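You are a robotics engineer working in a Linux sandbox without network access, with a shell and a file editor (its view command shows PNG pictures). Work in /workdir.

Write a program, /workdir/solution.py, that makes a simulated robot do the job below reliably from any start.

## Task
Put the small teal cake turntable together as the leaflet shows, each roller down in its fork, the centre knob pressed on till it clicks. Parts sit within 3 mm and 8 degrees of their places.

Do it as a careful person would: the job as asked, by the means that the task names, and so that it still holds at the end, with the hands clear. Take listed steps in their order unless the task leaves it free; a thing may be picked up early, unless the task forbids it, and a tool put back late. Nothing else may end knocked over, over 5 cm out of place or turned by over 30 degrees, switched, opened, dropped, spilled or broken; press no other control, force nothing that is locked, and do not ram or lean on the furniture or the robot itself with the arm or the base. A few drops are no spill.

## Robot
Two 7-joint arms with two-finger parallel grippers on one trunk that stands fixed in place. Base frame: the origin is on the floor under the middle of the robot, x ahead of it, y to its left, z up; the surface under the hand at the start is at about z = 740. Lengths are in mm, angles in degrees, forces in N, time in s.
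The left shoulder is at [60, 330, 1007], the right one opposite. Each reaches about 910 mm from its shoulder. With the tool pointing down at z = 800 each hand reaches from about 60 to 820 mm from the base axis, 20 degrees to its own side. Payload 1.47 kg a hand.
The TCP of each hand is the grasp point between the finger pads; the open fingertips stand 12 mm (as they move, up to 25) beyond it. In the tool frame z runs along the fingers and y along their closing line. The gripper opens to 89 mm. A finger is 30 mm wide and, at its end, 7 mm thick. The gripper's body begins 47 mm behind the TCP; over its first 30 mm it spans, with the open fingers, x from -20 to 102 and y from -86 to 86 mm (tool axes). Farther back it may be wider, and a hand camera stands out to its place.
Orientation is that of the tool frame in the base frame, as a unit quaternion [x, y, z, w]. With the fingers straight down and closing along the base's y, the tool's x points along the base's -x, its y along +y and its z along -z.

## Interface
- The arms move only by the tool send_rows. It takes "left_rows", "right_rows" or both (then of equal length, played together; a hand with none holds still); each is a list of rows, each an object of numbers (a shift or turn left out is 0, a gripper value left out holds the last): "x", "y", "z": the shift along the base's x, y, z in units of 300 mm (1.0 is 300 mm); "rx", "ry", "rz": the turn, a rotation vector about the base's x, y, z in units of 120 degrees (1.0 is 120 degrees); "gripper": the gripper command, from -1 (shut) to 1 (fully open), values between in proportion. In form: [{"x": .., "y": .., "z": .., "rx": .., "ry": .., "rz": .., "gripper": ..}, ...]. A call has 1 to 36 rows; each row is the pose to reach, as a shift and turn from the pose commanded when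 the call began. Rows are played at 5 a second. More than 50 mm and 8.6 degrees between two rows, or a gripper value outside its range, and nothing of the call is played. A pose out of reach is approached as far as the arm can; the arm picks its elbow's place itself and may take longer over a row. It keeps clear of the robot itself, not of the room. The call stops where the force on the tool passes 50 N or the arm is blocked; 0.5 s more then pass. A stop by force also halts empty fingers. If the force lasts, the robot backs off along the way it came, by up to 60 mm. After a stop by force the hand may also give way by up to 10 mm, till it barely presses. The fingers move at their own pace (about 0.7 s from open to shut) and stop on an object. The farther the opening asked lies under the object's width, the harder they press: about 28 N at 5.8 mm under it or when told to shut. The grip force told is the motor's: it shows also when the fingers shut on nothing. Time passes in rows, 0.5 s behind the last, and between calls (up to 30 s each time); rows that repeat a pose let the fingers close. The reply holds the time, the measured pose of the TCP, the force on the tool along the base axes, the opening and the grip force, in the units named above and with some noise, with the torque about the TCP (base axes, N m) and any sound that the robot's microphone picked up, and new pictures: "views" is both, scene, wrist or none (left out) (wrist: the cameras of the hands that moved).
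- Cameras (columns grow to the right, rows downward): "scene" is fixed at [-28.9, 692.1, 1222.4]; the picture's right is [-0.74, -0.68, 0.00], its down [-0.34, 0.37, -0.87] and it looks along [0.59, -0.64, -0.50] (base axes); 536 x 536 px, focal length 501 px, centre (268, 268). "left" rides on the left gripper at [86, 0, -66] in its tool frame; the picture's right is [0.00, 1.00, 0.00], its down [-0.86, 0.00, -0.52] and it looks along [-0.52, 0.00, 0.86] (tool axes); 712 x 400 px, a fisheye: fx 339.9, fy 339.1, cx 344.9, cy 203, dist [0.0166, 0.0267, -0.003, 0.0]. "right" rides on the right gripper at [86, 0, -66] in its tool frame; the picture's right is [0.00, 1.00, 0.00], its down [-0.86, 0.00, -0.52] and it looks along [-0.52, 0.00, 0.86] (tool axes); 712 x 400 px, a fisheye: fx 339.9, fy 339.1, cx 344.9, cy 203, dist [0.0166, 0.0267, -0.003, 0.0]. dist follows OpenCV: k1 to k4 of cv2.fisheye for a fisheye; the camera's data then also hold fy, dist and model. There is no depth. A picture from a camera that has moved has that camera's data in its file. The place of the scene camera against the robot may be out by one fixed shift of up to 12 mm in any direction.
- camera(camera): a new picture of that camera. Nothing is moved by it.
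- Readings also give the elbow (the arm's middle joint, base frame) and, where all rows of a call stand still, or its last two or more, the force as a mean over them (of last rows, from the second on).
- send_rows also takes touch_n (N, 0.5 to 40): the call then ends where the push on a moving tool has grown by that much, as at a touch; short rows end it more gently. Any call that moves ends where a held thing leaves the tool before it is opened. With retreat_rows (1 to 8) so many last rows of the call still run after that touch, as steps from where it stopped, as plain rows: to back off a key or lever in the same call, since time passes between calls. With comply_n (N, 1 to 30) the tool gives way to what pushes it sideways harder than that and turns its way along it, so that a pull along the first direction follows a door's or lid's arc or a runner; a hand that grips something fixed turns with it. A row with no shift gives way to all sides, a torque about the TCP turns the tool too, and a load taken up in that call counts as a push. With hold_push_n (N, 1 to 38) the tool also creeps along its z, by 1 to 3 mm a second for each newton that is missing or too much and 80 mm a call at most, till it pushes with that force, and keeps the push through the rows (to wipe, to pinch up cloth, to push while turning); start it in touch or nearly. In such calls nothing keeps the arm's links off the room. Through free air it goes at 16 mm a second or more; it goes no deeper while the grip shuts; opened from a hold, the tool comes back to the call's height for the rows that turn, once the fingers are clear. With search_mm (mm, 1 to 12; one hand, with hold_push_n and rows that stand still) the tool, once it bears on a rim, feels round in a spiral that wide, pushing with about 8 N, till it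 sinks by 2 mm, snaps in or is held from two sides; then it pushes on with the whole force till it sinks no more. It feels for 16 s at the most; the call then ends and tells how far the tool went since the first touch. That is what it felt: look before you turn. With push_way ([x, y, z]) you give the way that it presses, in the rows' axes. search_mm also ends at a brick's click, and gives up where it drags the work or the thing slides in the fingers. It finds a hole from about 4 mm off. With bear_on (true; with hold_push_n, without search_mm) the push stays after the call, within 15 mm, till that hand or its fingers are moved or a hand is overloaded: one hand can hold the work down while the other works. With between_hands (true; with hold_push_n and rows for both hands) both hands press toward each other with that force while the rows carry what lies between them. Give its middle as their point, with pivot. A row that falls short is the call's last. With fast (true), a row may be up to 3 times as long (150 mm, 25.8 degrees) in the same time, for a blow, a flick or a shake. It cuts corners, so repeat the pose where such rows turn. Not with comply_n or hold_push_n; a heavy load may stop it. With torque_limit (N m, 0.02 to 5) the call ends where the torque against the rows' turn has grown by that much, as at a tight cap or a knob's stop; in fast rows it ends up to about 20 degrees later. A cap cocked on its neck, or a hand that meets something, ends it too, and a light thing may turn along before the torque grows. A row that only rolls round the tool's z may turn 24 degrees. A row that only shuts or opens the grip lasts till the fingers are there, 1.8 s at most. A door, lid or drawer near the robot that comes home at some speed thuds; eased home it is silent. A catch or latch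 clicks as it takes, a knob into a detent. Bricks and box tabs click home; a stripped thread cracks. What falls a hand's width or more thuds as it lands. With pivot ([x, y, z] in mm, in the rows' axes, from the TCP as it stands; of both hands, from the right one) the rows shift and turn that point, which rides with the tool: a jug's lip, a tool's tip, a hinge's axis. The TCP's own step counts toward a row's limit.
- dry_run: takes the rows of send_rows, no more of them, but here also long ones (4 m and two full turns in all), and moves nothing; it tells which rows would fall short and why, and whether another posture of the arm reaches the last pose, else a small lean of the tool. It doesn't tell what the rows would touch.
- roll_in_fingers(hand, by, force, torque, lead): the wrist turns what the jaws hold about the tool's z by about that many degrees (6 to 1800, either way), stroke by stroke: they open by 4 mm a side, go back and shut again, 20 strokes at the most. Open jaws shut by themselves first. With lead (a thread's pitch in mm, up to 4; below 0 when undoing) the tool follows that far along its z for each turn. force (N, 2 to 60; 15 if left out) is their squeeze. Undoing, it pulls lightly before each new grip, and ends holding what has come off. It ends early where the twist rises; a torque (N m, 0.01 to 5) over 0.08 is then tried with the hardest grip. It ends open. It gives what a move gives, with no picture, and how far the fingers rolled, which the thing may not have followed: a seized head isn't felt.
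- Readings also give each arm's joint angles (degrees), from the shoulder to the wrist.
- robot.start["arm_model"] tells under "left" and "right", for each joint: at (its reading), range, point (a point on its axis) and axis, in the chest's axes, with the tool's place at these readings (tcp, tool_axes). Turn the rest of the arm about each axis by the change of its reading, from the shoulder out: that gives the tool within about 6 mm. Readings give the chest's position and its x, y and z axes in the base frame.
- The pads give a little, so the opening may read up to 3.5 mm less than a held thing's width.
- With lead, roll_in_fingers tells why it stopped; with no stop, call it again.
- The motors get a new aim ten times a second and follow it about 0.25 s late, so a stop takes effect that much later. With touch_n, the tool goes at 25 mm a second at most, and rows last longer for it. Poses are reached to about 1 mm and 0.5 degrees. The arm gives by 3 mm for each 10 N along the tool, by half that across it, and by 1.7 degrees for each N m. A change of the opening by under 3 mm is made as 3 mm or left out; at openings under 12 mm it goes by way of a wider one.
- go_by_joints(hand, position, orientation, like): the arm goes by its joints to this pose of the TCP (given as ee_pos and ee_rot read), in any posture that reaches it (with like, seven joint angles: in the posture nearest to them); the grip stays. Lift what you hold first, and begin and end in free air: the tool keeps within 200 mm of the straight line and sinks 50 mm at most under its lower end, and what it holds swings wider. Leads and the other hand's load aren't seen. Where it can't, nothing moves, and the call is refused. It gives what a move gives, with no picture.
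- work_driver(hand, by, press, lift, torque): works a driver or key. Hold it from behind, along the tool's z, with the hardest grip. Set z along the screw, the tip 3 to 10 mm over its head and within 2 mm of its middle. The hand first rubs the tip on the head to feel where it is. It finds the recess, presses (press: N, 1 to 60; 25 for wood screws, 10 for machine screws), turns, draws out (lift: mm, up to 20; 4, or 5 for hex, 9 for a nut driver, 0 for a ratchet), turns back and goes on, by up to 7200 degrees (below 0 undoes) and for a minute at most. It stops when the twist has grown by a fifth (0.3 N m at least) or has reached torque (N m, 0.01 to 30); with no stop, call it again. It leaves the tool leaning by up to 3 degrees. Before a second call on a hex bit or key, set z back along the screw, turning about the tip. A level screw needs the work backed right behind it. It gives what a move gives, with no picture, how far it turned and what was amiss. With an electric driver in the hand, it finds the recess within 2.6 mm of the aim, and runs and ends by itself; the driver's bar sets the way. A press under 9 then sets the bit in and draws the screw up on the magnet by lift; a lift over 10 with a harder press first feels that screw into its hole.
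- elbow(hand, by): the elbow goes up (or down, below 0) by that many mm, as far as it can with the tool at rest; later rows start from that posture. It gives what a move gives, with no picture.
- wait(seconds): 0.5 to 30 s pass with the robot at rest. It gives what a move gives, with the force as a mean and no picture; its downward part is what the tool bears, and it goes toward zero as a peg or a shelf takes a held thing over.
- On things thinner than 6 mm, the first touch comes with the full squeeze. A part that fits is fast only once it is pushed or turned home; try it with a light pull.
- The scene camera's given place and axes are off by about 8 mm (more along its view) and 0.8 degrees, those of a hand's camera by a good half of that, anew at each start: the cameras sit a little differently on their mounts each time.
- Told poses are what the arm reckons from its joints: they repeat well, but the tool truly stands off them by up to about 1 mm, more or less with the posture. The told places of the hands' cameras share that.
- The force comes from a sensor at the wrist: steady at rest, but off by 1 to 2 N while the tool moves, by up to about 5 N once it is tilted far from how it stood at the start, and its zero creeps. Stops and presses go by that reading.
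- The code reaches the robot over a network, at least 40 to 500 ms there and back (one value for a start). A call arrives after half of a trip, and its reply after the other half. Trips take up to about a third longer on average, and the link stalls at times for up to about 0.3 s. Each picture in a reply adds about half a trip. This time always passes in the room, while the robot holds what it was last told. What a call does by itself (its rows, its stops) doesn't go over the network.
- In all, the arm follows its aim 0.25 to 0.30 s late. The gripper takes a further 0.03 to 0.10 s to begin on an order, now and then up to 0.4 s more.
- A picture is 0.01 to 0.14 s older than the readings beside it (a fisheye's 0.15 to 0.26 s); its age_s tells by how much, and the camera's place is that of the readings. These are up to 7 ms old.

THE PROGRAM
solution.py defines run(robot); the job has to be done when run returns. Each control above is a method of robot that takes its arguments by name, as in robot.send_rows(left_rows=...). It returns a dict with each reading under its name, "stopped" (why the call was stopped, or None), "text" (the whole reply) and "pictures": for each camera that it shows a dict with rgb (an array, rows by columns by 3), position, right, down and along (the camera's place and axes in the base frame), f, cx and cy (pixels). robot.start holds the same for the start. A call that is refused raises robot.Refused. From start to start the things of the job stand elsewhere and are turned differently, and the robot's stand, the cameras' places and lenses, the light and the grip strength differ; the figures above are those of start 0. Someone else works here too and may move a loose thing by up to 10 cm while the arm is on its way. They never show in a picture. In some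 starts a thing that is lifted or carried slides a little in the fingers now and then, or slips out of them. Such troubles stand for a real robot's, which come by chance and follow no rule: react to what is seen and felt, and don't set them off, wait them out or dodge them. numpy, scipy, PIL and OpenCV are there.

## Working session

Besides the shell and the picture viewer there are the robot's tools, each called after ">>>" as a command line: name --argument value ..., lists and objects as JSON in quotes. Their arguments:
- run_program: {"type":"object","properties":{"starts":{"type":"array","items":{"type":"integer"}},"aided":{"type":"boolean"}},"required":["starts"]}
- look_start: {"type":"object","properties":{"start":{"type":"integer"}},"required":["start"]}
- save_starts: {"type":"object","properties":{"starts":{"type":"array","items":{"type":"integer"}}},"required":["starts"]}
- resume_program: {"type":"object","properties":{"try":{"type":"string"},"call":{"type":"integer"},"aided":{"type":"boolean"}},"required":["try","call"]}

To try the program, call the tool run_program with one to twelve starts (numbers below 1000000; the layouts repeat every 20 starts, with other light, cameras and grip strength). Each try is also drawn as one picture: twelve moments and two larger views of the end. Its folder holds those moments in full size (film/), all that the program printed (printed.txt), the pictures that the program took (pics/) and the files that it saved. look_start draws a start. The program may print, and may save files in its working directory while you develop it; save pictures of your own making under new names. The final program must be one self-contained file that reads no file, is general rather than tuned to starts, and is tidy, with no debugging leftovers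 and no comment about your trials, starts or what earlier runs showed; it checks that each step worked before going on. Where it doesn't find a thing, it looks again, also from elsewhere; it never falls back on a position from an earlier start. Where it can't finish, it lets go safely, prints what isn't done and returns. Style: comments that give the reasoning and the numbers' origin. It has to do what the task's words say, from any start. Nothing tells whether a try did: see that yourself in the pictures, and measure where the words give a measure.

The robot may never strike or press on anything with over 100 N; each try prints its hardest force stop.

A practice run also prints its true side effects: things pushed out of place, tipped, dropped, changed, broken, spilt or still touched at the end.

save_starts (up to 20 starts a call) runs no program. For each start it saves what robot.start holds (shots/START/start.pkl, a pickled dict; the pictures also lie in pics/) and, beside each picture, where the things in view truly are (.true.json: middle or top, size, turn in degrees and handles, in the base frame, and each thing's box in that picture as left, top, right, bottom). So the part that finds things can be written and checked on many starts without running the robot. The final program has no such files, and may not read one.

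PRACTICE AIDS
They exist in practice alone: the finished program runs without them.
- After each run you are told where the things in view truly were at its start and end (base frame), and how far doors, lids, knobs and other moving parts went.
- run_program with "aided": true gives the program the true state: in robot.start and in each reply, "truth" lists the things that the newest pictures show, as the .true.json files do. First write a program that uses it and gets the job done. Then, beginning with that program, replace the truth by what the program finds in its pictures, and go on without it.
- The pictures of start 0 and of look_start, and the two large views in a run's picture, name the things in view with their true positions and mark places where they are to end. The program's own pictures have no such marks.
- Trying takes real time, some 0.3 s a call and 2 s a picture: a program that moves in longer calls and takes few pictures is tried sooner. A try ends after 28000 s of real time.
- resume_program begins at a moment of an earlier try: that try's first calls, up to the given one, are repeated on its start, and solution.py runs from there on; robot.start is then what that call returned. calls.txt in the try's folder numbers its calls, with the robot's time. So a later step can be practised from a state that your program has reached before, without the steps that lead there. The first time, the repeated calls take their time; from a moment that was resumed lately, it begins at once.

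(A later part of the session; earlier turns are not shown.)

```bash
cd /workdir && cat dev/p1_head.py dev/p3_hand.py
```

```text
"""Assemble the small cake turntable in the order of its leaflet.

1 foot (stays where it stands), 2 bush onto the spindle, 3 roller cage over the bush,
4 five rollers into the forks, 5 platter onto the spindle, 6 knob pressed on till it clicks.

The fits leave 1.5 to 2.5 mm of lead-in, less than the error of the hand camera's given
mount, so that camera is first calibrated on the foot's track. Every part is then located by
fitting its outline to the pictures: before it is gripped, in the fingers, and once in place.
The work goes in rounds. Each begins with a look at the turntable and does what is missing
there, so a part that was moved, has slipped or did not go home is simply taken up again.

Lengths are in mm, angles in degrees, forces in N.
"""
import contextlib
import itertools
import math
import re

import cv2
import numpy as np
from scipy import ndimage
from scipy.optimize import least_squares
from scipy.spatial.transform import Rotation

# The sizes of the parts, here and in their shapes below, were measured in calibrated pictures.
TABLE_Z = 740.0          # from the task; the calibration refines it
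TRACK_H = 20.3           # the foot's grey track above the table
SPINDLE_H = 41.7         # the spindle's tip above the track
FORK_R = 52.0            # a roller's centre from the spindle
HOLE_AT = 31.0           # the platter's two finger holes from its middle
POCKET_H = 8.0           # a roller in the holder above one on the table
LEAFLET_LEAN = 20.0      # the leaflet leans back by this much
STAND_H = 8.0            # its lower edge above the table

X, Y, Z = np.eye(3)


class Unfinished(Exception):
    """The job can't go on."""


class Mishap(Exception):
    """This go at a step failed; the step may be tried again."""


def turn(axes, degrees):
    return Rotation.from_euler(axes, degrees, degrees=True).as_matrix()


def wrap(angle, period=360.0):
    return (angle + period / 2) % period - period / 2


def bearing(vector):
    return math.degrees(math.atan2(vector[1], vector[0]))


def apart(a, b):
    """Distance between two places, seen from above."""
    return np.hypot(a[0] - b[0], a[1] - b[1])


def nearest_first(places, to):
    return sorted(places, key=lambda place: apart(place, to))


def angle_between(a, b):
    """Of two unit vectors."""
    return math.degrees(math.acos(np.clip(a @ b, -1, 1)))


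def box(xs, ys, zs):
    return np.array(list(itertools.product(xs, ys, zs)), float)


def circle(radius, z=0.0, count=48):
    angles = np.arange(count) * 2 * np.pi / count
    return np.column_stack([radius * np.cos(angles), radius * np.sin(angles), np.full(count, z)])


def tip_reach(opening):
    """How far the fingertips stand beyond the TCP: they swing on 55 mm links, 12 mm when open."""
    return math.sqrt(55.0 ** 2 - (opening / 2 - 8.9) ** 2) - 30.0


def tool_axes(yaw, lean=0.0):
    """Fingers down, the camera looking towards yaw. A lean above 0 takes the wrist to its side."""
    return turn('ZY', (yaw, 180 - lean))


class Pose:
    """A place with three axes. A part's z is the axis of its bore or axle."""

    def __init__(self, place, axes=np.eye(3)):
        self.place, self.axes = np.array(place, float), axes
        self.axis = axes[:, 2]

    def __call__(self, points):
        return points @ self.axes.T + self.place

    def __matmul__(self, inner):
        return Pose(self(inner.place), self.axes @ inner.axes)

    def __add__(self, shift):
        return Pose(self.place + shift, self.axes)

    def inverse(self):
        return Pose(-self.place @ self.axes, self.axes.T)

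    def turned(self, own_axis, degrees):
        return Pose(self.place, self.axes @ turn(own_axis, degrees))

    def at_height(self, z):
        return Pose((*self.place[:2], z), self.axes)

    @property
    def tilt(self):
        return angle_between(self.axis, Z)

    @property
    def yaw(self):
        return bearing(self.axes[:, 1]) - 90


def grip_pose(lean, offset, roll, depth, width):
    """The tool's pose for a grip on a part at the origin, offset from the fingers' middle.

    The lowest corner of the open fingertips (30 by 7 mm) comes to lie depth under the origin.
    """
    axes = turn('x', roll) @ tool_axes(0, lean)
    corner = (box((-15, 15), (-width / 2 - 11, width / 2 + 11), (tip_reach(width),)) @ axes[2]).min()
    return Pose(-axes @ (offset, 0, (corner + depth - offset * axes[2, 0]) / axes[2, 2]), axes)


# -------------------------------------------------------------------------------------- hands

OPEN = 89.0
GIVE = 0.42             # mm that the arm yields for each newton along the tool, as measured
FIRMEST = 38.0          # the most that hold_push_n takes
SHOULDER = np.array([60.0, 330.0, 1007.0])      # the left one, whose arm does the work
STRETCH = 22            # rows to a call: at 8 degrees each they stay under half a turn
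CAMERA_AT, CAMERA_LOOKS = np.array([86.0, 0.0, -66.0]), np.array([-0.517, 0.0, 0.856])


def wrist_yaw(tool):
    """Between -90 and 270, the span that the last joint covers without unwinding."""
    return wrap(tool.yaw - 90) + 90


def between(start, goal, step):
    """Poses of the tool on the straight way, at most step mm and 8 degrees apart."""
    yaw, last_yaw = wrist_yaw(start), wrist_yaw(goal)
    leaning, last_leaning = turn('z', -yaw) @ start.axes, turn('z', -last_yaw) @ goal.axes
    swing = Rotation.from_matrix(last_leaning @ leaning.T).as_rotvec(degrees=True)
    shift = goal.place - start.place
    count = math.ceil(max(np.linalg.norm(shift) / step, math.hypot(last_yaw - yaw, *swing) / 8, 1))
    return [Pose(start.place + done * shift, turn('z', yaw + done * (last_yaw - yaw))
                 @ Rotation.from_rotvec(done * swing, degrees=True).as_matrix() @ leaning)
            for done in np.arange(1, count + 1) / count]


def hand_outline(opening):
    """Points on the outside of the gripper, in the tool frame."""
    inner, tip = opening / 2, tip_reach(opening)
    half = np.vstack([
        box((-15, -5, 5, 15), (inner, inner + 7), (tip,)),          # fingertip
        box((-15, 0, 15), (inner + 11,), (tip - 9, tip - 40)),      # finger
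        box((-7, 7), (32 + 0.43 * opening,), (-33,)),               # link
        box((-7, 7), (53 + 0.37 * opening,), (-48,)),               # knuckle
        box((-20, 28), (0, 26, 52), (-47,)),                        # body
        box((-37, 37), (0, 42), (-150, -200)),                      # flange
        box((-50, 50), (0, 50), (-250,)),                           # wrist
        box((-55,), (15,), (-85, -118)),                            # the box on its back
        box((75, 107), (15,), (-66, -97))])                         # camera
    return np.vstack([half, half * (1, -1, 1)])


class Hand:
    """One arm with its gripper and camera."""

    def __init__(self, robot, side):
        self.robot, self.side = robot, side
        self.mount = np.zeros(6)
        self.heard_snap = False
        self.take(robot.start)
        self.aim = self.pose        # the pose that the rows of the next call start from

    def take(self, reply):
        self.reply = reply
        self.pose = Pose(reply[self.side + '_ee_pos'],
                         Rotation.from_quat(reply[self.side + '_ee_rot']).as_matrix())
        self.opening = reply[self.side + '_grip_width']
        self.force = np.array(reply[self.side + '_contact_force'], float)
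        self.joints = reply[self.side + '_joint angles']
        self.heard_snap |= bool(re.search(r'heard:.*(snap|click)', reply['text']))

    def call(self, control, **arguments):
        """Gives why the call was stopped, or None."""
        try:
            self.take(control(**arguments))
        except self.robot.Refused as refusal:
            raise Mishap(f'a call was refused: {refusal}')
        return self.reply['stopped']

    def send(self, rows, **options):
        return self.call(self.robot.send_rows, **{self.side + '_rows': rows}, **options)

    def row(self, pose):
        swing = Rotation.from_matrix(pose.axes @ self.aim.axes.T).as_rotvec(degrees=True)
        return dict(zip(('x', 'y', 'z', 'rx', 'ry', 'rz'),
                        map(float, [*(pose.place - self.aim.place) / 300, *swing / 120])))

    def go(self, *goals, step=40.0, **options):
        """Go through the poses, step mm a row at the most. Gives why it was stopped, or None."""
        way = [self.aim]
        for goal in goals:
            way += between(way[-1], goal, step)
        for first in range(1, len(way), STRETCH):
            stretch = way[first:first + STRETCH]
            stopped = self.send([self.row(pose) for pose in stretch], **options)
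            miss = self.pose.place - stretch[-1].place
            both = Rotation.from_matrix([stretch[-1].axes, self.pose.axes])
            if stopped or np.linalg.norm(miss) > 6 or (both[0] * both[1].inv()).magnitude() > 0.045:
                self.aim = self.pose
                return stopped or 'the arm fell short'
            # A call ends some 0.4 mm off, anew each time, so only part of a miss is worth chasing.
            self.aim = Pose(stretch[-1].place + 0.4 * miss, both.mean([0.6, 0.4]).as_matrix())
        return None

    def move(self, *goals, **options):
        """A move that has to arrive."""
        stopped = self.go(*goals, **options)
        if stopped:
            raise Mishap(stopped)

    def unwind(self, goal, joints):
        self.call(self.robot.go_by_joints, hand=self.side, position=goal.place.tolist(),
                  orientation=Rotation.from_matrix(goal.axes).as_quat().tolist(), like=joints)
        self.aim = self.pose

    def grip(self, opening):
        self.send([{'gripper': opening / 44.5 - 1}])

    def wait(self, seconds):
        self.call(self.robot.wait, seconds=seconds)

    def look(self):
        """A picture is up to 0.26 s older than its camera's place, so the arm rests first."""
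        self.wait(0.5)
        return View(self.robot.camera(camera=self.side)['pictures'][self.side], self)

    def press(self, force):
        """Push down for 2.4 s, then take the load off."""
        rest = self.force[2]
        # Under load the arm yields away from its shoulder; a slant of 1 in 10 makes up for that.
        inward = (SHOULDER - self.pose.place) * (1, 1, 0)
        way = 0.1 * inward / np.linalg.norm(inward) - Z
        stopped = self.send([{}] * 12, hold_push_n=min(force, FIRMEST), push_way=way.tolist())
        if force > FIRMEST and not stopped:
            self.send([{'z': -GIVE * (force - FIRMEST) / 300}] * 4)
        # Fingers that opened under the arm's spring would shoot down past the part.
        for _ in range(4):
            self.aim = self.pose
            if self.force[2] - rest < 3:
                break
            self.go(self.pose + GIVE * (self.force[2] - rest) * Z, step=4)
```

```bash
cd /workdir && sed -n 1,360p dev/p4_job.py
```

```text
# -------------------------------------------------------------------------------------- bench

FOREARM_END = np.array([0.0, 0.0, -247.0])      # the wrist's centre, in the tool frame
# The work's area, from the left end of the leaflet's lower edge: the table's front edge, the back
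# wall, and to either side the line beyond which other things stand, with their height.
FRONT, WALL = -270.0, 121.0
BEHIND_ROLLERS = 45.0   # the holder's rim and the gap behind the table: the wall is no nearer
LEFT, LEFT_H, RIGHT, RIGHT_H = 295.0, 130.0, -475.0, 65.0
TIN_END, FAR_LEFT = -150.0, 345.0       # behind the tin at the front, the left is free further out
HOLDER_FRONT, HOLDER_H = -75.0, 12.0    # the rollers' holder stands left of the leaflet


class Bench:
    """What is known to stand on the table, and how much room that leaves the hand."""

    def __init__(self, foot, leaflet):
        self.table = foot.place[2] - TRACK_H
        self.leaflet = leaflet.at_height(self.table)
        self.poses = {THE_FOOT: [foot], **{part: [] for part in STEPS}}     # as last seen
        self.felt = []      # where the fingertips were stopped by something
        self.wall = WALL

    @property
    def foot(self):
        return self.poses[THE_FOOT][0]

    def seat(self, part):
        return Pose(self.foot.place + part.seat * Z)

    def note(self, part, pose):
        others = [known for known in self.poses[part] if apart(known.place, pose.place) > 18]
        self.poses[part] = [pose] + (others if part is A_ROLLER else [])
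        if part is A_ROLLER and math.isclose(pose.place[2], self.table + POCKET_H + part.radius):
            self.wall = max(self.wall, self.leaflet.inverse()(pose.place)[0] + BEHIND_ROLLERS)

    def forget(self, part, place):
        self.poses[part] = [known for known in self.poses[part] if apart(known.place, place) > 18]

    def posts(self, but=None):
        """The things as cylinders, without the one whose centre is at the place but."""
        posts = [post for part, poses in self.poses.items() for pose in poses
                 if but is None or np.linalg.norm(pose.place - but) > 6 for post in part.posts(pose)]
        return posts + [(place, 4.0, place[2]) for place in self.felt]

    def posts_around(self, place):
        """The same without all that is at or under a place, where the fingers have to go."""
        return [post for post in self.posts(but=place) if apart(post[0], place) > 6]

    def possible(self, part, place):
        """Whether a part can be there: not in the leaflet's drawings, nor inside foot or platter."""
        x, y, z = self.leaflet.inverse()(place)
        inside = any(apart(place, pose.place) < large.radius and place[2] < pose.place[2]
                     for large in (THE_FOOT, THE_PLATTER) for pose in self.poses[large])
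        return (0 < z < 85 and FRONT - 50 < x < (WALL if y > 0 else 0)
                and RIGHT - 70 < y < LEFT + 70 and not (inside and part.radius < 50))

    def room(self, points):
        """The least gap between the points and the tall things: leaflet, wall and the neighbours'."""
        x, y, z = self.leaflet.inverse()(points).T
        before = -(turn('y', LEAFLET_LEAN)[:, 0] @ (x, y, z - STAND_H))
        left = np.where(x < TIN_END, LEFT, FAR_LEFT)
        return min(np.maximum(before, y).min(), self.wall - x.max(),
                   np.maximum(left - y, z - LEFT_H).min(), np.maximum(y - RIGHT, z - RIGHT_H).min())

    def clearance(self, points, posts):
        """The same for all things. Heights are surer than places, so a gap above counts fourfold."""
        gaps = [np.maximum(apart(points.T, place) - radius, 4 * (points[:, 2] - top)).min()
                for place, radius, top in posts]
        return min(self.room(points), 4 * (points[:, 2].min() - self.table), *gaps)

    def hides(self, place, eye):
        """Whether the platter is in the line of sight to a small part at a place."""
        ray = np.linspace(place, eye, 40).T
        return any(np.any((apart(ray, pose.place) < THE_PLATTER.radius + THE_KNOB.radius)
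                          & (ray[2] < pose.place[2]) & (ray[2] > pose.place[2] - THE_PLATTER.below))
                   for pose in self.poses[THE_PLATTER])

    def over_holes(self, place):
        """How far a place lies within the platter's inner ring, from where a part that has slipped
        may roll into a finger hole. There the fingers would get neither it nor the platter."""
        return sum(max(0, 70 - apart(place, pose.place)) for pose in self.poses[THE_PLATTER])

    def lift_over(self, points, floor, above, around):
        """How much higher the points have to be, to pass floor above the table and clear all things."""
        x, y, z = self.leaflet.inverse()(points).T
        on_holder = (x > HOLDER_FRONT) & (y > -around)
        lifts = [top + above - points[apart(points.T, place) < radius + around, 2].min(initial=np.inf)
                 for place, radius, top in self.posts()]
        return max(floor - z.min(), HOLDER_H + above - z[on_holder].min(initial=np.inf), *lifts)

    def rested(self, part, pose):
        """The pose made exact where the part stands level on the table or in the holder."""
        tilt = 90 * round(pose.tilt / 90)
        swing = np.cross(Z, pose.axis)
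        swing *= (tilt - pose.tilt) / max(np.linalg.norm(swing), 1e-9)
        level = Pose(pose.place, Rotation.from_rotvec(swing, degrees=True).as_matrix() @ pose.axes)
        z = self.table + part.depth(level)
        if part is A_ROLLER and pose.place[2] > z + POCKET_H / 2:
            z += POCKET_H
        # Two views tell a small part's height to about 4 mm only; a large one may lean by a little.
        slack = 10 if part.radius < 50 else 2.5
        rests = abs(pose.tilt - tilt) < slack and abs(pose.place[2] - z) < 4.5
        return level.at_height(z) if rests else pose

    def platter_way(self):
        """Places of the platter's middle on its way to the spindle."""
        return [place for pose in self.poses[THE_PLATTER]
                for place in np.linspace(pose.place, self.foot.place, 5)[1:]]

    def free_spot(self, part, near):
        """The place on the open table, close to near, with most room for a part and the hand."""
        margin = max(part.radius, 50)
        spots = self.leaflet(box(np.arange(FRONT + margin + 10, -50 - margin, 15),
                                 np.arange(RIGHT + margin + 30, LEFT - margin - 10, 15), (0,)))
        taken = [(place, radius) for place, radius, _ in self.posts(but=near)]
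        if part is THE_KNOB:
            taken += [(place, THE_FOOT.radius) for place in self.platter_way()]
        gaps = np.min([apart(spots.T, place) - radius for place, radius in taken], axis=0)
        return spots[np.argmax(np.minimum(gaps - part.radius, 70) - apart(spots.T, near) / 15)]


# ---------------------------------------------------------------------------------------- job

STEPS = (THE_BUSH, THE_CAGE, A_ROLLER, THE_PLATTER, THE_KNOB)
PARKED = Pose((330, -430, 1060), tool_axes(-30))        # the right hand, clear of the left arm
HOME = Pose((420, 400, 970), tool_axes(15, -10))        # the left hand, high above the table
HOME_JOINTS = [43, -18, -50, 126, -13, 76, -165]        # elbow out and up, the last joint unwound
LEANS = (-55, 25)       # beyond these the gripper's back or its camera comes down to the table
EMPTY_H = 80.0          # empty fingers travel this high, above the finished turntable's 68 mm
# Most parts are round and would roll off the narrow table after a fall. So they are carried just
# above whatever is beneath them, slowly, and the rollers only to the side away from the front edge.
CARRY_H = 8.0
CARRY_STEP = 10.0       # to a row: 50 mm a second
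LOADING_SIDE = 55.0     # the bearing, to the holder, at which a fork gets its roller
SEATED = 2.2            # a part this near to its seat is in place; the task allows 3
FIRM = (37.0, 45.0)     # push fits take up to about 35 N; the arm stops itself at 50
ROUNDS = 50             # a dozen do the job where nothing goes wrong
PATIENCE = 12           # mishaps in a row
SEARCHES = 4            # of the whole table, in vain


def aimed(place, distance, yaw, lean):
    """The tool's pose that has a place in the middle of the camera's picture."""
    axes = tool_axes(yaw, lean)
    return Pose(place - axes @ (CAMERA_AT + distance * CAMERA_LOOKS), axes)


def upright_lean(part, held):
    """The tool's lean at which a held part stands as it has to."""
    if by_faces(held):
        return 0.0
    lean = 180 + math.degrees(math.atan2(held.axis[0], held.axis[2])) - part.tilt
    return wrap(lean, 180 if part.either_way else 360)


def in_fork(roller, fork):
    """A roller has 1 mm of play in its fork; one that rests on the posts stands at least 8 higher."""
    return np.linalg.norm(roller.place - fork.place) < 4.5 and abs(roller.axis @ fork.axis) > 0.98


def turn_to_load(fork):
    return wrap(LOADING_SIDE - bearing(fork.axis))


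class Job:
    def __init__(self, robot):
        self.hand, self.idle_hand = Hand(robot, 'left'), Hand(robot, 'right')
        self.bench = None
        self.part = self.held = None    # the part in the fingers, and its pose in the tool frame
        self.due = THE_BUSH             # the first step not yet seen done
        self.felt_home = None           # the part that the fingers last felt to be home
        self.presses = 0                # on the part that was set down last
        self.filled = []                # the forks last seen with a roller
        self.mishaps = 0                # since the last progress
        self.vain_searches = 0

    def left_to_fit(self):
        return STEPS[STEPS.index(self.due):]

    # ---- moving

    def strain(self, tool, place, outline, posts, margin=12):
        """How awkward a pose of the tool is for work at a place: 10 is easy, 100 hardly possible."""
        wrist = tool(FOREARM_END) - SHOULDER
        # The last joint has its stop near swing 0, and the elbow has to make up for less. After
        # a mishap another side is favoured, so that the same thing isn't tried again.
        swing = wrist_yaw(tool) - bearing(wrist)
        favoured = (60, 120, 20)[self.mishaps % 3]
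        return (abs(swing - favoured) / 25 + max(0, 15 - swing, swing - 225) ** 2 / 40
                + max(0, np.linalg.norm(wrist) - 665, 270 - np.hypot(*wrist[:2])) ** 2 / 15
                + max(0, -75 - wrist_yaw(tool), wrist_yaw(tool) - 250) * 10
                + max(0, margin - self.bench.clearance(tool(outline), posts)) ** 2 / 2
                + 40 * self.bench.hides(place, tool(CAMERA_AT)))

    def easiest(self, tools, opening, place):
        """The least strain among poses of the tool, and that pose. It may touch what is at the place."""
        outline, posts = hand_outline(opening), self.bench.posts_around(place)
        strains = [self.strain(tool, place, outline, posts) for tool in tools]
        return min(strains), tools[np.argmin(strains)]

    def outline(self):
        """Points on the hand and on what it holds."""
        points = hand_outline(self.hand.opening)
        return np.vstack([points, self.held(self.part.outline())]) if self.part else points

    def lift(self, tool, outline):
        """How far a pose of the tool lies under the height for travelling."""
        if not self.part:
            return max(0.0, self.bench.lift_over(tool(outline), EMPTY_H, 10, 20))
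        gap = CARRY_H + self.part.radius / 30       # a part may hang 2 degrees off level
        return self.bench.lift_over(tool(outline), gap, gap, 8)

    def rise(self):
        tool = self.hand.aim
        lift = self.lift(tool, self.outline())
        if lift > 1:
            self.hand.move(tool + lift * Z, step=CARRY_STEP if self.part else 16)

    def travel(self, goal, opening=None):
        """Go to a pose: up, across above the things, round the leaflet's edge if need be, and down."""
        bench, hand = self.bench, self.hand
        # The knuckles spread with the fingers, so these close before the way and open after it.
        if opening is not None and opening < hand.opening - 3:
            hand.grip(opening)
        start, outline, step = hand.aim, self.outline(), CARRY_STEP if self.part else 25

        def drawn_back(tool, by):
            x = bench.leaflet.inverse()(tool.place)[0]
            return tool + min(0, -by - x) * bench.leaflet.axes[:, 0]

        def way_by(*corners):
            way = [start]
            for corner in (*corners, goal):
                way += between(way[-1], corner, step)
            heights = [tool.place[2] + self.lift(tool, outline) for tool in way]
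            # The arm cuts corners, so each height holds from a row before to a row after.
            return [tool.at_height(z) for tool, z in zip(way, ndimage.maximum_filter1d(heights, 3))]

        def cost(way):
            """Its length in steps that miss no leaflet; more where under 30 mm are left, or over a pit."""
            fine = [tool for pair in zip([start, *way], [*way, goal]) for tool in between(*pair, 4)]
            return sum(4 + max(0, 30 - bench.room(tool(outline))) ** 2
                       + (10 * bench.over_holes(tool.place) if self.part else 0) for tool in fine)

        # 110 mm before the leaflet, the camera can swing all round.
        detours = [()] + [[drawn_back(tool, by) for tool in ends]
                          for ends in ((start,), (goal,), (start, goal)) for by in (50, 80, 110)]
        way = min((way_by(*corners) for corners in detours), key=cost)
        hand.move(*way, way[-1], goal, step=1.2 * step)
        if opening is not None and opening > hand.opening + 3:
            hand.grip(opening)

    def unwind(self):
        """Work near the last joint's stop swings the elbow in, and fingers in line with the forearm
        flip the wrist over. Either costs reach, so go back to the first posture."""
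        if not -85 < self.hand.joints[2] < 20 or abs(self.hand.joints[4]) > 90:
            self.travel(Pose((370, 300, HOME.place[2]), self.hand.pose.axes))
            with contextlib.suppress(Mishap):       # refused, the work goes on in the present posture
                self.hand.unwind(HOME, HOME_JOINTS)

    # ---- looking

    def survey(self):
        """Get the arms ready and take stock of the table; if that fails, from further back or ahead."""
        for x in (420, 360, 480, 420):
            try:
                self.idle_hand.move(PARKED)
                self.hand.unwind(HOME, HOME_JOINTS)
                self.hand.grip(OPEN)
                return self.take_stock(x)
            except Mishap as mishap:
                print(f'Looking again: {mishap}')
                self.hand.go(self.hand.aim.at_height(HOME.place[2]))
        raise Unfinished('the foot and the leaflet were not found')

    def take_stock(self, x):
        """Find the foot, calibrate the camera on it, then find the leaflet and the loose parts."""
        hand, views, close = self.hand, [], []
        hand.mount = np.zeros(6)
        for y in (420, 300, 170, 40, -90):
            hand.move(Pose((x, y, HOME.place[2]), HOME.axes))
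            views.append(hand.look())
        feet = THE_FOOT.sight(views, TABLE_Z, lambda place: abs(place[2] - TABLE_Z - TRACK_H) < 25)
        if not feet:
            raise Mishap('the foot is not in sight')
        foot = feet[0].at_height(TABLE_Z + TRACK_H)
        # Only views from several sides and slants tell the mount's shift from its turn.
        for side in ((190, 0, -5), (190, 70, -28), (190, 140, -25), (210, 140, 0), (190, 70, 12)):
            hand.move(aimed(foot.place, *side))
            close.append(hand.look())
        foot, _ = fit(views + close, FOOT, foot, 10, 0.3, windows=(16, 10, 5, 3), calibrate=True)
        if any(THE_FOOT.fit([view], foot, 0.1, 0.1)[1] < SEEN for view in close):
            raise Mishap('the pictures of the foot do not agree')
        self.bench = Bench(foot, find_leaflet(views + close, foot))
        self.notice(views)

    def look_at(self, place, distance):
        """Pictures of a place from the two easiest sides that are far enough apart to tell heights."""
        outline, posts = hand_outline(OPEN), self.bench.posts()
        # Beside the leaflet, the hand has to stand to the left and see the place off its middle.
        sides = box(range(-45, 225, 10), (0, 12, 24), (0, 50))
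        tools = [aimed(place + left * Y, distance, yaw, lean) for yaw, lean, left in sides]
        strains = np.array([self.strain(tool, place, outline, posts, 22) for tool in tools])
        strains += sides @ (0, 0.15, 0.1)
        looks = np.array([place - tool(CAMERA_AT) for tool in tools])
        looks /= np.linalg.norm(looks, axis=1)[:, None]
        yaws = np.array([wrist_yaw(tool) for tool in tools])
        costs = strains + strains[:, None] + abs(yaws - yaws[:, None]) / 25
        costs[looks @ looks.T > math.cos(math.radians(23))] = np.inf
        views, pair = [], np.unravel_index(costs.argmin(), costs.shape)
        for index in sorted(pair, key=lambda index: abs(yaws[index] - wrist_yaw(self.hand.aim))):
            self.travel(tools[index], OPEN)
            views.append(self.hand.look())
        return views

    def notice(self, views, wanted=None):
        """Note where the parts still to be fitted are. Gives the poses of the wanted one."""
        bench, found = self.bench, []
        # The large ones first, as they tell where a small one can't be.
        for part in sorted({*self.left_to_fit(), wanted} - {None}, key=lambda part: -part.radius):
            poses = part.sight(views, bench.table, lambda place: bench.possible(part, place))
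            if part is not A_ROLLER:
                poses = poses[:1]
            elif self.due is A_ROLLER:
                poses = [pose for pose in poses
                         if all(np.linalg.norm(pose.place - fork.place) > 15 for fork in self.filled)]
            for pose in poses:
                bench.note(part, bench.rested(part, pose))
                if part is wanted:
                    found.append(bench.poses[part][0])
        return found

    def guesses(self, part):
        """Where a part may be: where it was last seen, then wherever a search of the table shows it."""
        bench = self.bench
        known = nearest_first([pose.place for pose in bench.poses[part]], bench.foot.place)
        yield from known
        # A look covers some 200 mm: two rows before the leaflet, and one look beside it.
        spots = np.vstack([box((-220, -80), (-440, -270, -100, 70, 230), (0,)), (40, 130, 0)])
        for spot in nearest_first(bench.leaflet(spots), known[0] if known else bench.foot.place):
            for pose in self.notice(self.look_at(spot, 270), part):
                yield pose.place

    def search(self, part):
        """The pose of a part, from two close views; None if it shows nowhere."""
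        for place in self.guesses(part):
            for _ in range(3):
                poses = self.notice(self.look_at(place, 175 + 0.6 * part.radius), part)
                if not poses:
                    break
                pose = min(poses, key=lambda pose: apart(pose.place, place))
                if apart(pose.place, place) < 25:
                    return self.which_end(pose) if part is THE_KNOB else pose
                if part is A_ROLLER:
                    self.bench.forget(part, place)
                place = pose.place
            if part is not THE_FOOT:
                self.bench.forget(part, place)
```

```bash
cd /workdir && sed -n 360,710p dev/p4_job.py
```

```text
                self.bench.forget(part, place)
        return None

    def find(self, part):
        pose = self.search(part)
        if pose:
            return pose
        self.vain_searches += 1
        failure = Mishap if self.vain_searches < SEARCHES else Unfinished
        raise failure(f'the {part.name} is nowhere to be seen')

    def which_end(self, pose):
        """Look at one end of the knob, as it may have fallen on its side or its head."""
        tools = [aimed(pose.place, 180, bearing(pose.axis) + yaw, 12)
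                 for yaw in (-30, 0, 30, 150, 180, 210)]
        self.travel(self.easiest(tools, OPEN, pose.place)[1], OPEN)
        return THE_KNOB.with_bore_below(self.hand.look(), pose)

    def on_spindle(self, part, views):
        """The pose of a part that is on its seat or has stuck on the way down to it; else None."""
        seat = self.bench.seat(part)
        starts = [seat + lift * Z for lift in np.arange(0, part.rim + 1, 4)]
        if part is THE_CAGE:
            starts = [start.turned('z', yaw) for start in starts for yaw in range(0, 72, 12)]
        if part is THE_PLATTER:
            starts = [part.starts(views, start)[0][0] for start in starts]
        start, _ = best_of(part.fit(views[:1], start, 0.3, 3, windows=(5,)) for start in starts)
        pose, share = part.fit(views, start, 0.5, 3, 0.3)
        if share < 0.4 or apart(pose.place, seat.place) > 3 or pose.place[2] < seat.place[2] - 3:
            return None
        self.bench.note(part, pose)
        return pose

    def is_high(self, part, pose):
        """A knob that has not snapped stands only 2 mm high, too little to be sure of by sight."""
        if part is THE_KNOB:
            return not (self.hand.heard_snap or part is self.felt_home)
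        return part is not self.felt_home and pose.place[2] > self.bench.seat(part).place[2] + SEATED

    def empty_forks(self, views):
        cage, seat = self.bench.poses[THE_CAGE][0], self.bench.seat(THE_CAGE)
        empty, self.filled = [], []
        for fork in THE_CAGE.forks(cage.at_height(seat.place[2])):
            roller, share = A_ROLLER.fit(views, fork, 1, 3, 3)
            if share > 0.35 and in_fork(roller, fork):
                self.filled.append(fork)
                self.bench.forget(A_ROLLER, fork.place)
            else:
                empty.append(fork)
        return sorted(empty, key=lambda fork: abs(turn_to_load(fork)))

    def follow(self, views):
        """Follow the turntable by its track, or by the platter that hides that. False if it is gone."""
        bench = self.bench
        part = THE_PLATTER if self.due is THE_KNOB else THE_FOOT
        before = bench.poses[part][0]
        pose, share = part.fit(views, before, 4, 0.1)
        if share < 0.22:    # cage, rollers and fingers may hide three quarters of the track
            return False
        bench.note(part, pose)
        bench.note(THE_FOOT, Pose(pose.place).at_height(bench.table + TRACK_H))
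        return True

    def next_step(self):
        """Look at the turntable. Gives the first part that is not in place, its seat, and its pose
        if it has stuck on its way down there; None when all is done."""
        bench = self.bench
        views = self.look_at(bench.foot.place + 15 * Z, 220)
        if self.due is THE_PLATTER:
            pose = self.on_spindle(THE_PLATTER, views)
            if pose and self.is_high(THE_PLATTER, pose):
                return THE_PLATTER, None, pose
            if not pose:
                self.notice(views)
                if all(apart(p.place, bench.foot.place) < 170 for p in bench.poses[THE_PLATTER]):
                    return THE_PLATTER, None, None      # fallen on the turntable, it has to go aside
            self.due = THE_KNOB if pose else A_ROLLER
        if not self.follow(views):
            top = THE_FOOT
            if self.due is THE_KNOB:
                top = self.due = THE_PLATTER            # the next round tells if it is still on
            pose = self.find(top)
            if pose.tilt < 4 and abs(pose.place[2] - bench.seat(top).place[2]) < 5:
                bench.note(THE_FOOT, Pose(pose.place).at_height(bench.table + TRACK_H))
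            raise Mishap(f'the {top.name} has been moved')
        # Cage and rollers are checked anew for as long as they can be seen.
        for part in STEPS[STEPS.index(THE_CAGE if self.due is A_ROLLER else self.due):]:
            self.due = part
            if part is A_ROLLER:
                seat, pose = next(iter(self.empty_forks(views)), None), None
            else:
                pose = None if part is THE_PLATTER else self.on_spindle(part, views)
                seat = None if pose else bench.seat(part)
            if seat:
                self.notice(views)      # what may lie in the part's way
                return part, seat, None
            if pose and self.is_high(part, pose):
                return part, None, pose
        return None

    def to_take(self, part, seat):
        """The part, its pose and its seat; or, with no seat, the part that has to go aside first.

        The platter's rim is 95 mm out. To see and take the knob beside it, the upright hand needs
        40 more, and one that leans for a fallen knob 105. Nor is it carried over the knob.
        """
        bench = self.bench
        if part is THE_PLATTER and seat:
            knob = self.find(THE_KNOB)
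            in_the_way = any(apart(knob.place, place) < 145 for place in bench.platter_way())
            better_spot = apart(bench.free_spot(THE_KNOB, knob.place), knob.place) > 25
            if THE_KNOB.askew(knob) or (in_the_way and better_spot):
                return THE_KNOB, knob, None
        if part is THE_KNOB:
            knob = self.search(THE_KNOB)
            if knob and (knob.place[2] > bench.seat(THE_PLATTER).place[2] or
                         apart(knob.place, bench.foot.place) > (200 if THE_KNOB.askew(knob) else 135)):
                return THE_KNOB, knob, seat
            print('The platter has to come off again to get at the knob.')
            part, seat, self.due = THE_PLATTER, None, THE_PLATTER
        return part, self.find(part), seat

    # ---- handling

    def placing(self, part, held, seat):
        """The strain and the tool's pose for putting a held part on a seat."""
        lean = np.clip(upright_lean(part, held), *LEANS)
        yaws = range(-70, 250, 10)
        if seat.tilt > 45:
            yaws = bearing(seat.axis) + 90 * by_faces(held) + np.array([0, 180])
        tools = [Pose(seat.place, tool_axes(yaw, lean)) @ Pose(-held.place) for yaw in yaws]
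        return self.easiest(tools, part.width_in(held) + 10, seat.place)

    def choose_grip(self, part, pose, seat):
        """The part's pose in the tool frame for the grip that is easiest here and at its seat."""
        options = []
        for tools in part.grips(pose):
            opening = part.width_in(tools[0].inverse() @ pose) + 10
            # A round part can be put down at any turn; with the others the side matters there too.
            for group in [tools] if len(tools) > 2 else [[tool] for tool in tools]:
                strain, tool = self.easiest(group, opening, pose.place)
                held = tool.inverse() @ pose
                lean = upright_lean(part, held)
                if part.askew(pose) or seat is None:
                    # A part settles if it is let go within 15 degrees of upright, and without a fall.
                    up = tool_axes(0, np.clip(lean, *LEANS))[2]
                    fall = (held(part.outline()) @ up).min() - (hand_outline(part.width) @ up).min()
                    strain += max(0, abs(lean - np.clip(lean, *LEANS)) - 15) + 2 * max(0, fall)
                else:
                    # Fingers that lean, stand aside or roll hold less of the part, and less exactly.
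                    strain += abs(lean) / 2.5 + abs(held.place[0]) / 2 + 25 * abs(tool.axes[2, 1])
                    strain += self.placing(part, held, seat)[0]
                options.append((strain, held))
        return min(options, key=lambda option: option[0])[1]

    def pick(self, part, pose, seat):
        hand, bench = self.hand, self.bench
        held = self.choose_grip(part, pose, seat)
        width, tool = part.width_in(held), pose @ held.inverse()
        # The last 22 mm go by touch, which spares low things but not the light leaflet.
        points = tool(hand_outline(width + 10))
        if min(bench.room(points), bench.clearance(points + 22 * Z, bench.posts_around(pose.place))) < 0:
            raise Mishap(f'there is no room to take the {part.name}')
        self.travel(tool + 28 * Z, width + 10)
        # A last look from the hand's own place cancels the arm's errors, and shows a late move.
        seen, share = part.fit([hand.look()], pose, 2, 0.1)
        if share < part.sure or apart(seen.place, pose.place) > 5:
            raise Mishap(f'the {part.name} is no longer there')
        tool = seen @ held.inverse()
        hand.move(tool + 22 * Z)
        if hand.go(tool, step=4, touch_n=6) and hand.pose.place[2] > tool.place[2] + 2:
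            fingertips = hand.pose(box((0,), (-width / 2 - 9, width / 2 + 9), (tip_reach(width),)))
            # If another grip has failed before, one that gets down to the part's middle has to do.
            will_do = bench.felt and fingertips[:, 2].max() < seen.place[2] + 3
            bench.felt.extend(fingertips)
            if not will_do:
                raise Mishap(f'the fingers met something beside the {part.name}')
            hand.move(hand.pose + 1 * Z)
        hand.grip(width - 7)            # the full squeeze begins 5.8 mm under the width
        if not width - 4 < hand.opening < width + 2:        # the pads give by up to 3.5 mm
            hand.grip(width + 10)
            raise Mishap(f'the fingers did not close on the {part.name}')
        # Closing has drawn the part to the fingers' middle.
        self.part, self.held = part, Pose((hand.pose.inverse()(seen.place)) * (1, 0, 1), held.axes)
        bench.forget(part, pose.place)
        bench.felt.clear()
        self.felt_home, self.presses, hand.heard_snap = None, 0, False
        self.rise()

    def holds(self):
        """Fingers that have lost a part go on closing."""
        return self.hand.opening > self.part.width_in(self.held) - 4.5

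    def check_grip(self):
        if not self.holds():
            raise Mishap(f'the {self.part.name} has slipped out')

    def release(self):
        """Open the fingers, note where that leaves the part, and rise."""
        part, pose = self.part, self.hand.pose @ self.held
        self.hand.grip(part.width_in(self.held) + (8 if part is A_ROLLER else 10))
        self.part = self.held = None
        self.bench.note(part, pose)
        self.rise()

    def set_aside(self):
        """Put the held part down on the open table, as upright as the wrist can turn it."""
        part, hand = self.part, self.hand
        self.rise()
        spot = self.bench.free_spot(part, hand.pose.place)
        _, tool = self.placing(part, self.held, Pose(spot + 20 * Z))
        tool += (self.bench.table - tool(self.outline())[:, 2].min()) * Z
        self.travel(tool + 8 * Z)
        hand.go(tool + -2 * Z, step=3, touch_n=4)
        self.check_grip()
        self.release()

    def has_slid(self, view):
        """Whether the held part clearly shows elsewhere in the fingers than where it was gripped."""
        gripped = self.hand.pose @ self.held
        _, share = self.part.fit([view], gripped, 0.5, 0.5, 1, windows=(3, 3))
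        pose, better = self.part.fit([view], gripped, 2, 2, 8, windows=(14, 8, 4, 3))
        return better > share + 0.3 and (np.linalg.norm(pose.place - gripped.place) > 1.5
                                         or angle_between(pose.axis, gripped.axis) > 4)

    def insert(self, seat):
        """Bring the held part above its seat, look, feel the way down and push it home."""
        part, hand, bench = self.part, self.hand, self.bench
        _, tool = self.placing(part, self.held, seat)
        hover = self.lift(tool, self.outline()) * Z
        # A roller that is 2 mm off along its axle lands on the posts, so both ways are tried.
        for shift in (0, 2, -4) if part is A_ROLLER else (0, 0):
            tool += shift * seat.axis
            self.travel(tool + hover)
            view, before = hand.look(), bench.foot.place
            # Too little shows of a roller between the fingers; one that has slid is felt to stop early.
            if part is not A_ROLLER and self.has_slid(view):
                raise Mishap(f'the {part.name} has slid in the fingers')
            if part is not THE_PLATTER and not self.follow([view]):     # the platter hides the foot
                raise Mishap('the turntable is no longer there')
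            tool += bench.foot.place - before
            # A roller is let go 3 mm early, where the fingertips still clear the fork's cheeks.
            hand.go(tool + hover, tool + (3 if part is A_ROLLER else -1.5) * Z, step=2.5, touch_n=6)
            self.check_grip()
            lift = hand.pose.place[2] - tool.place[2]
            if lift < part.rim:
                break
        else:
            raise Mishap(f'the {part.name} does not go in')
        if part.push and lift > 1:
            hand.press(part.push)
        if part is THE_PLATTER and hand.pose.place[2] > tool.place[2] + 6:
            raise Mishap('the platter does not go down')        # let go there, it might slide off
        self.release()

    def press_home(self, part, pose):
        """Press with the fingertips on a part that has stuck on its way down, and feel if it is home."""
        hand, reach = self.hand, part.above + tip_reach(part.thumb)
        tools = [Pose(pose.place + reach * Z, tool_axes(yaw)) for yaw in range(-70, 250, 10)]
        _, tool = self.easiest(tools, part.thumb, pose.place)
        self.travel(tool + 25 * Z, part.thumb)
        hand.go(tool + -4 * Z, step=2, touch_n=4)
        hand.press(FIRM[self.presses])
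        self.presses += 1
        lift = hand.pose.place[2] - reach - self.bench.seat(part).place[2]
        self.rise()
        silent = part is THE_KNOB and not hand.heard_snap
        if lift > 1.5 or (silent and (lift > 0.8 or self.presses < len(FIRM))):
            raise Mishap(f'the {part.name} stays {lift:.0f} mm high')
        self.felt_home = part

    def turn_cage(self, by):
        """Turn the cage where it sits, by its hub, with the fingertips above the rollers' axles."""
        hand, seat, opening = self.hand, self.bench.seat(THE_CAGE), THE_CAGE.width + 8
        grip, outline = grip_pose(0, 0, 0, -2, THE_CAGE.width), hand_outline(opening)
        ways = [[seat.turned('z', yaw + done * by) @ grip for done in (0, 0.25, 0.5, 0.75, 1)]
                for yaw in range(-70, 250, 10) if -70 <= yaw + by < 250]
        way = min(ways, key=lambda way: max(self.strain(tool, seat.place, outline, []) for tool in way))
        self.travel(way[0] + 36 * Z, opening)
        if hand.go(way[0], step=4, touch_n=6):
            raise Mishap('the fingers met something beside the hub')
        hand.grip(THE_CAGE.width - 3)
        stopped = hand.go(*way[1:])
        hand.grip(opening)
        self.rise()
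        if stopped:
            raise Mishap(stopped)

    def free_hand(self):
        """After whatever happened, have the fingers empty, clear of the things and well turned."""
        if self.part and self.holds():
            self.set_aside()
        elif self.part:
            self.hand.wait(2)       # what has slipped out comes to rest
            pose = self.hand.pose @ self.held
            self.bench.note(self.part, pose.at_height(self.bench.table + self.part.below))
            self.part = self.held = None
        self.rise()
        self.unwind()

    def assemble(self):
        for _ in range(ROUNDS):
            try:
                self.free_hand()
                step = self.next_step()
                if step and step[0] is A_ROLLER and abs(turn_to_load(step[1])) > 25:
                    self.turn_cage(turn_to_load(step[1]))
                    step = self.next_step()
                if step is None:
                    return
                part, seat, stuck = step
                if stuck and self.presses < len(FIRM):      # else it is taken off again
                    self.press_home(part, stuck)
                    continue
                part, pose, seat = self.to_take(part, seat)
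                self.pick(part, pose, seat)
                if stuck and part is THE_CAGE:
                    self.due = THE_BUSH                     # which may come off with it
                if seat and not part.askew(pose):
                    self.insert(seat)
                    self.mishaps = 0
            except Mishap as mishap:
                print(f'Trying again: {mishap}')
                self.mishaps += 1
                if self.mishaps >= PATIENCE:
                    break
        raise Unfinished('it has been tried often enough')

    def withdraw(self):
        """Leave the hand empty and high above the table."""
        for _ in range(3):
            try:
                self.free_hand()
                return self.travel(HOME, OPEN)
            except Mishap as mishap:
                print(f'Withdrawing again: {mishap}')


def run(robot):
    job = Job(robot)
    try:
        job.survey()
        job.assemble()
        print('The turntable is together.')
    except (Unfinished, Mishap) as reason:
        print('Not fitted:', ', '.join(part.name for part in job.left_to_fit()) + f' ({reason}).')
    if job.bench:
        job.withdraw()
```

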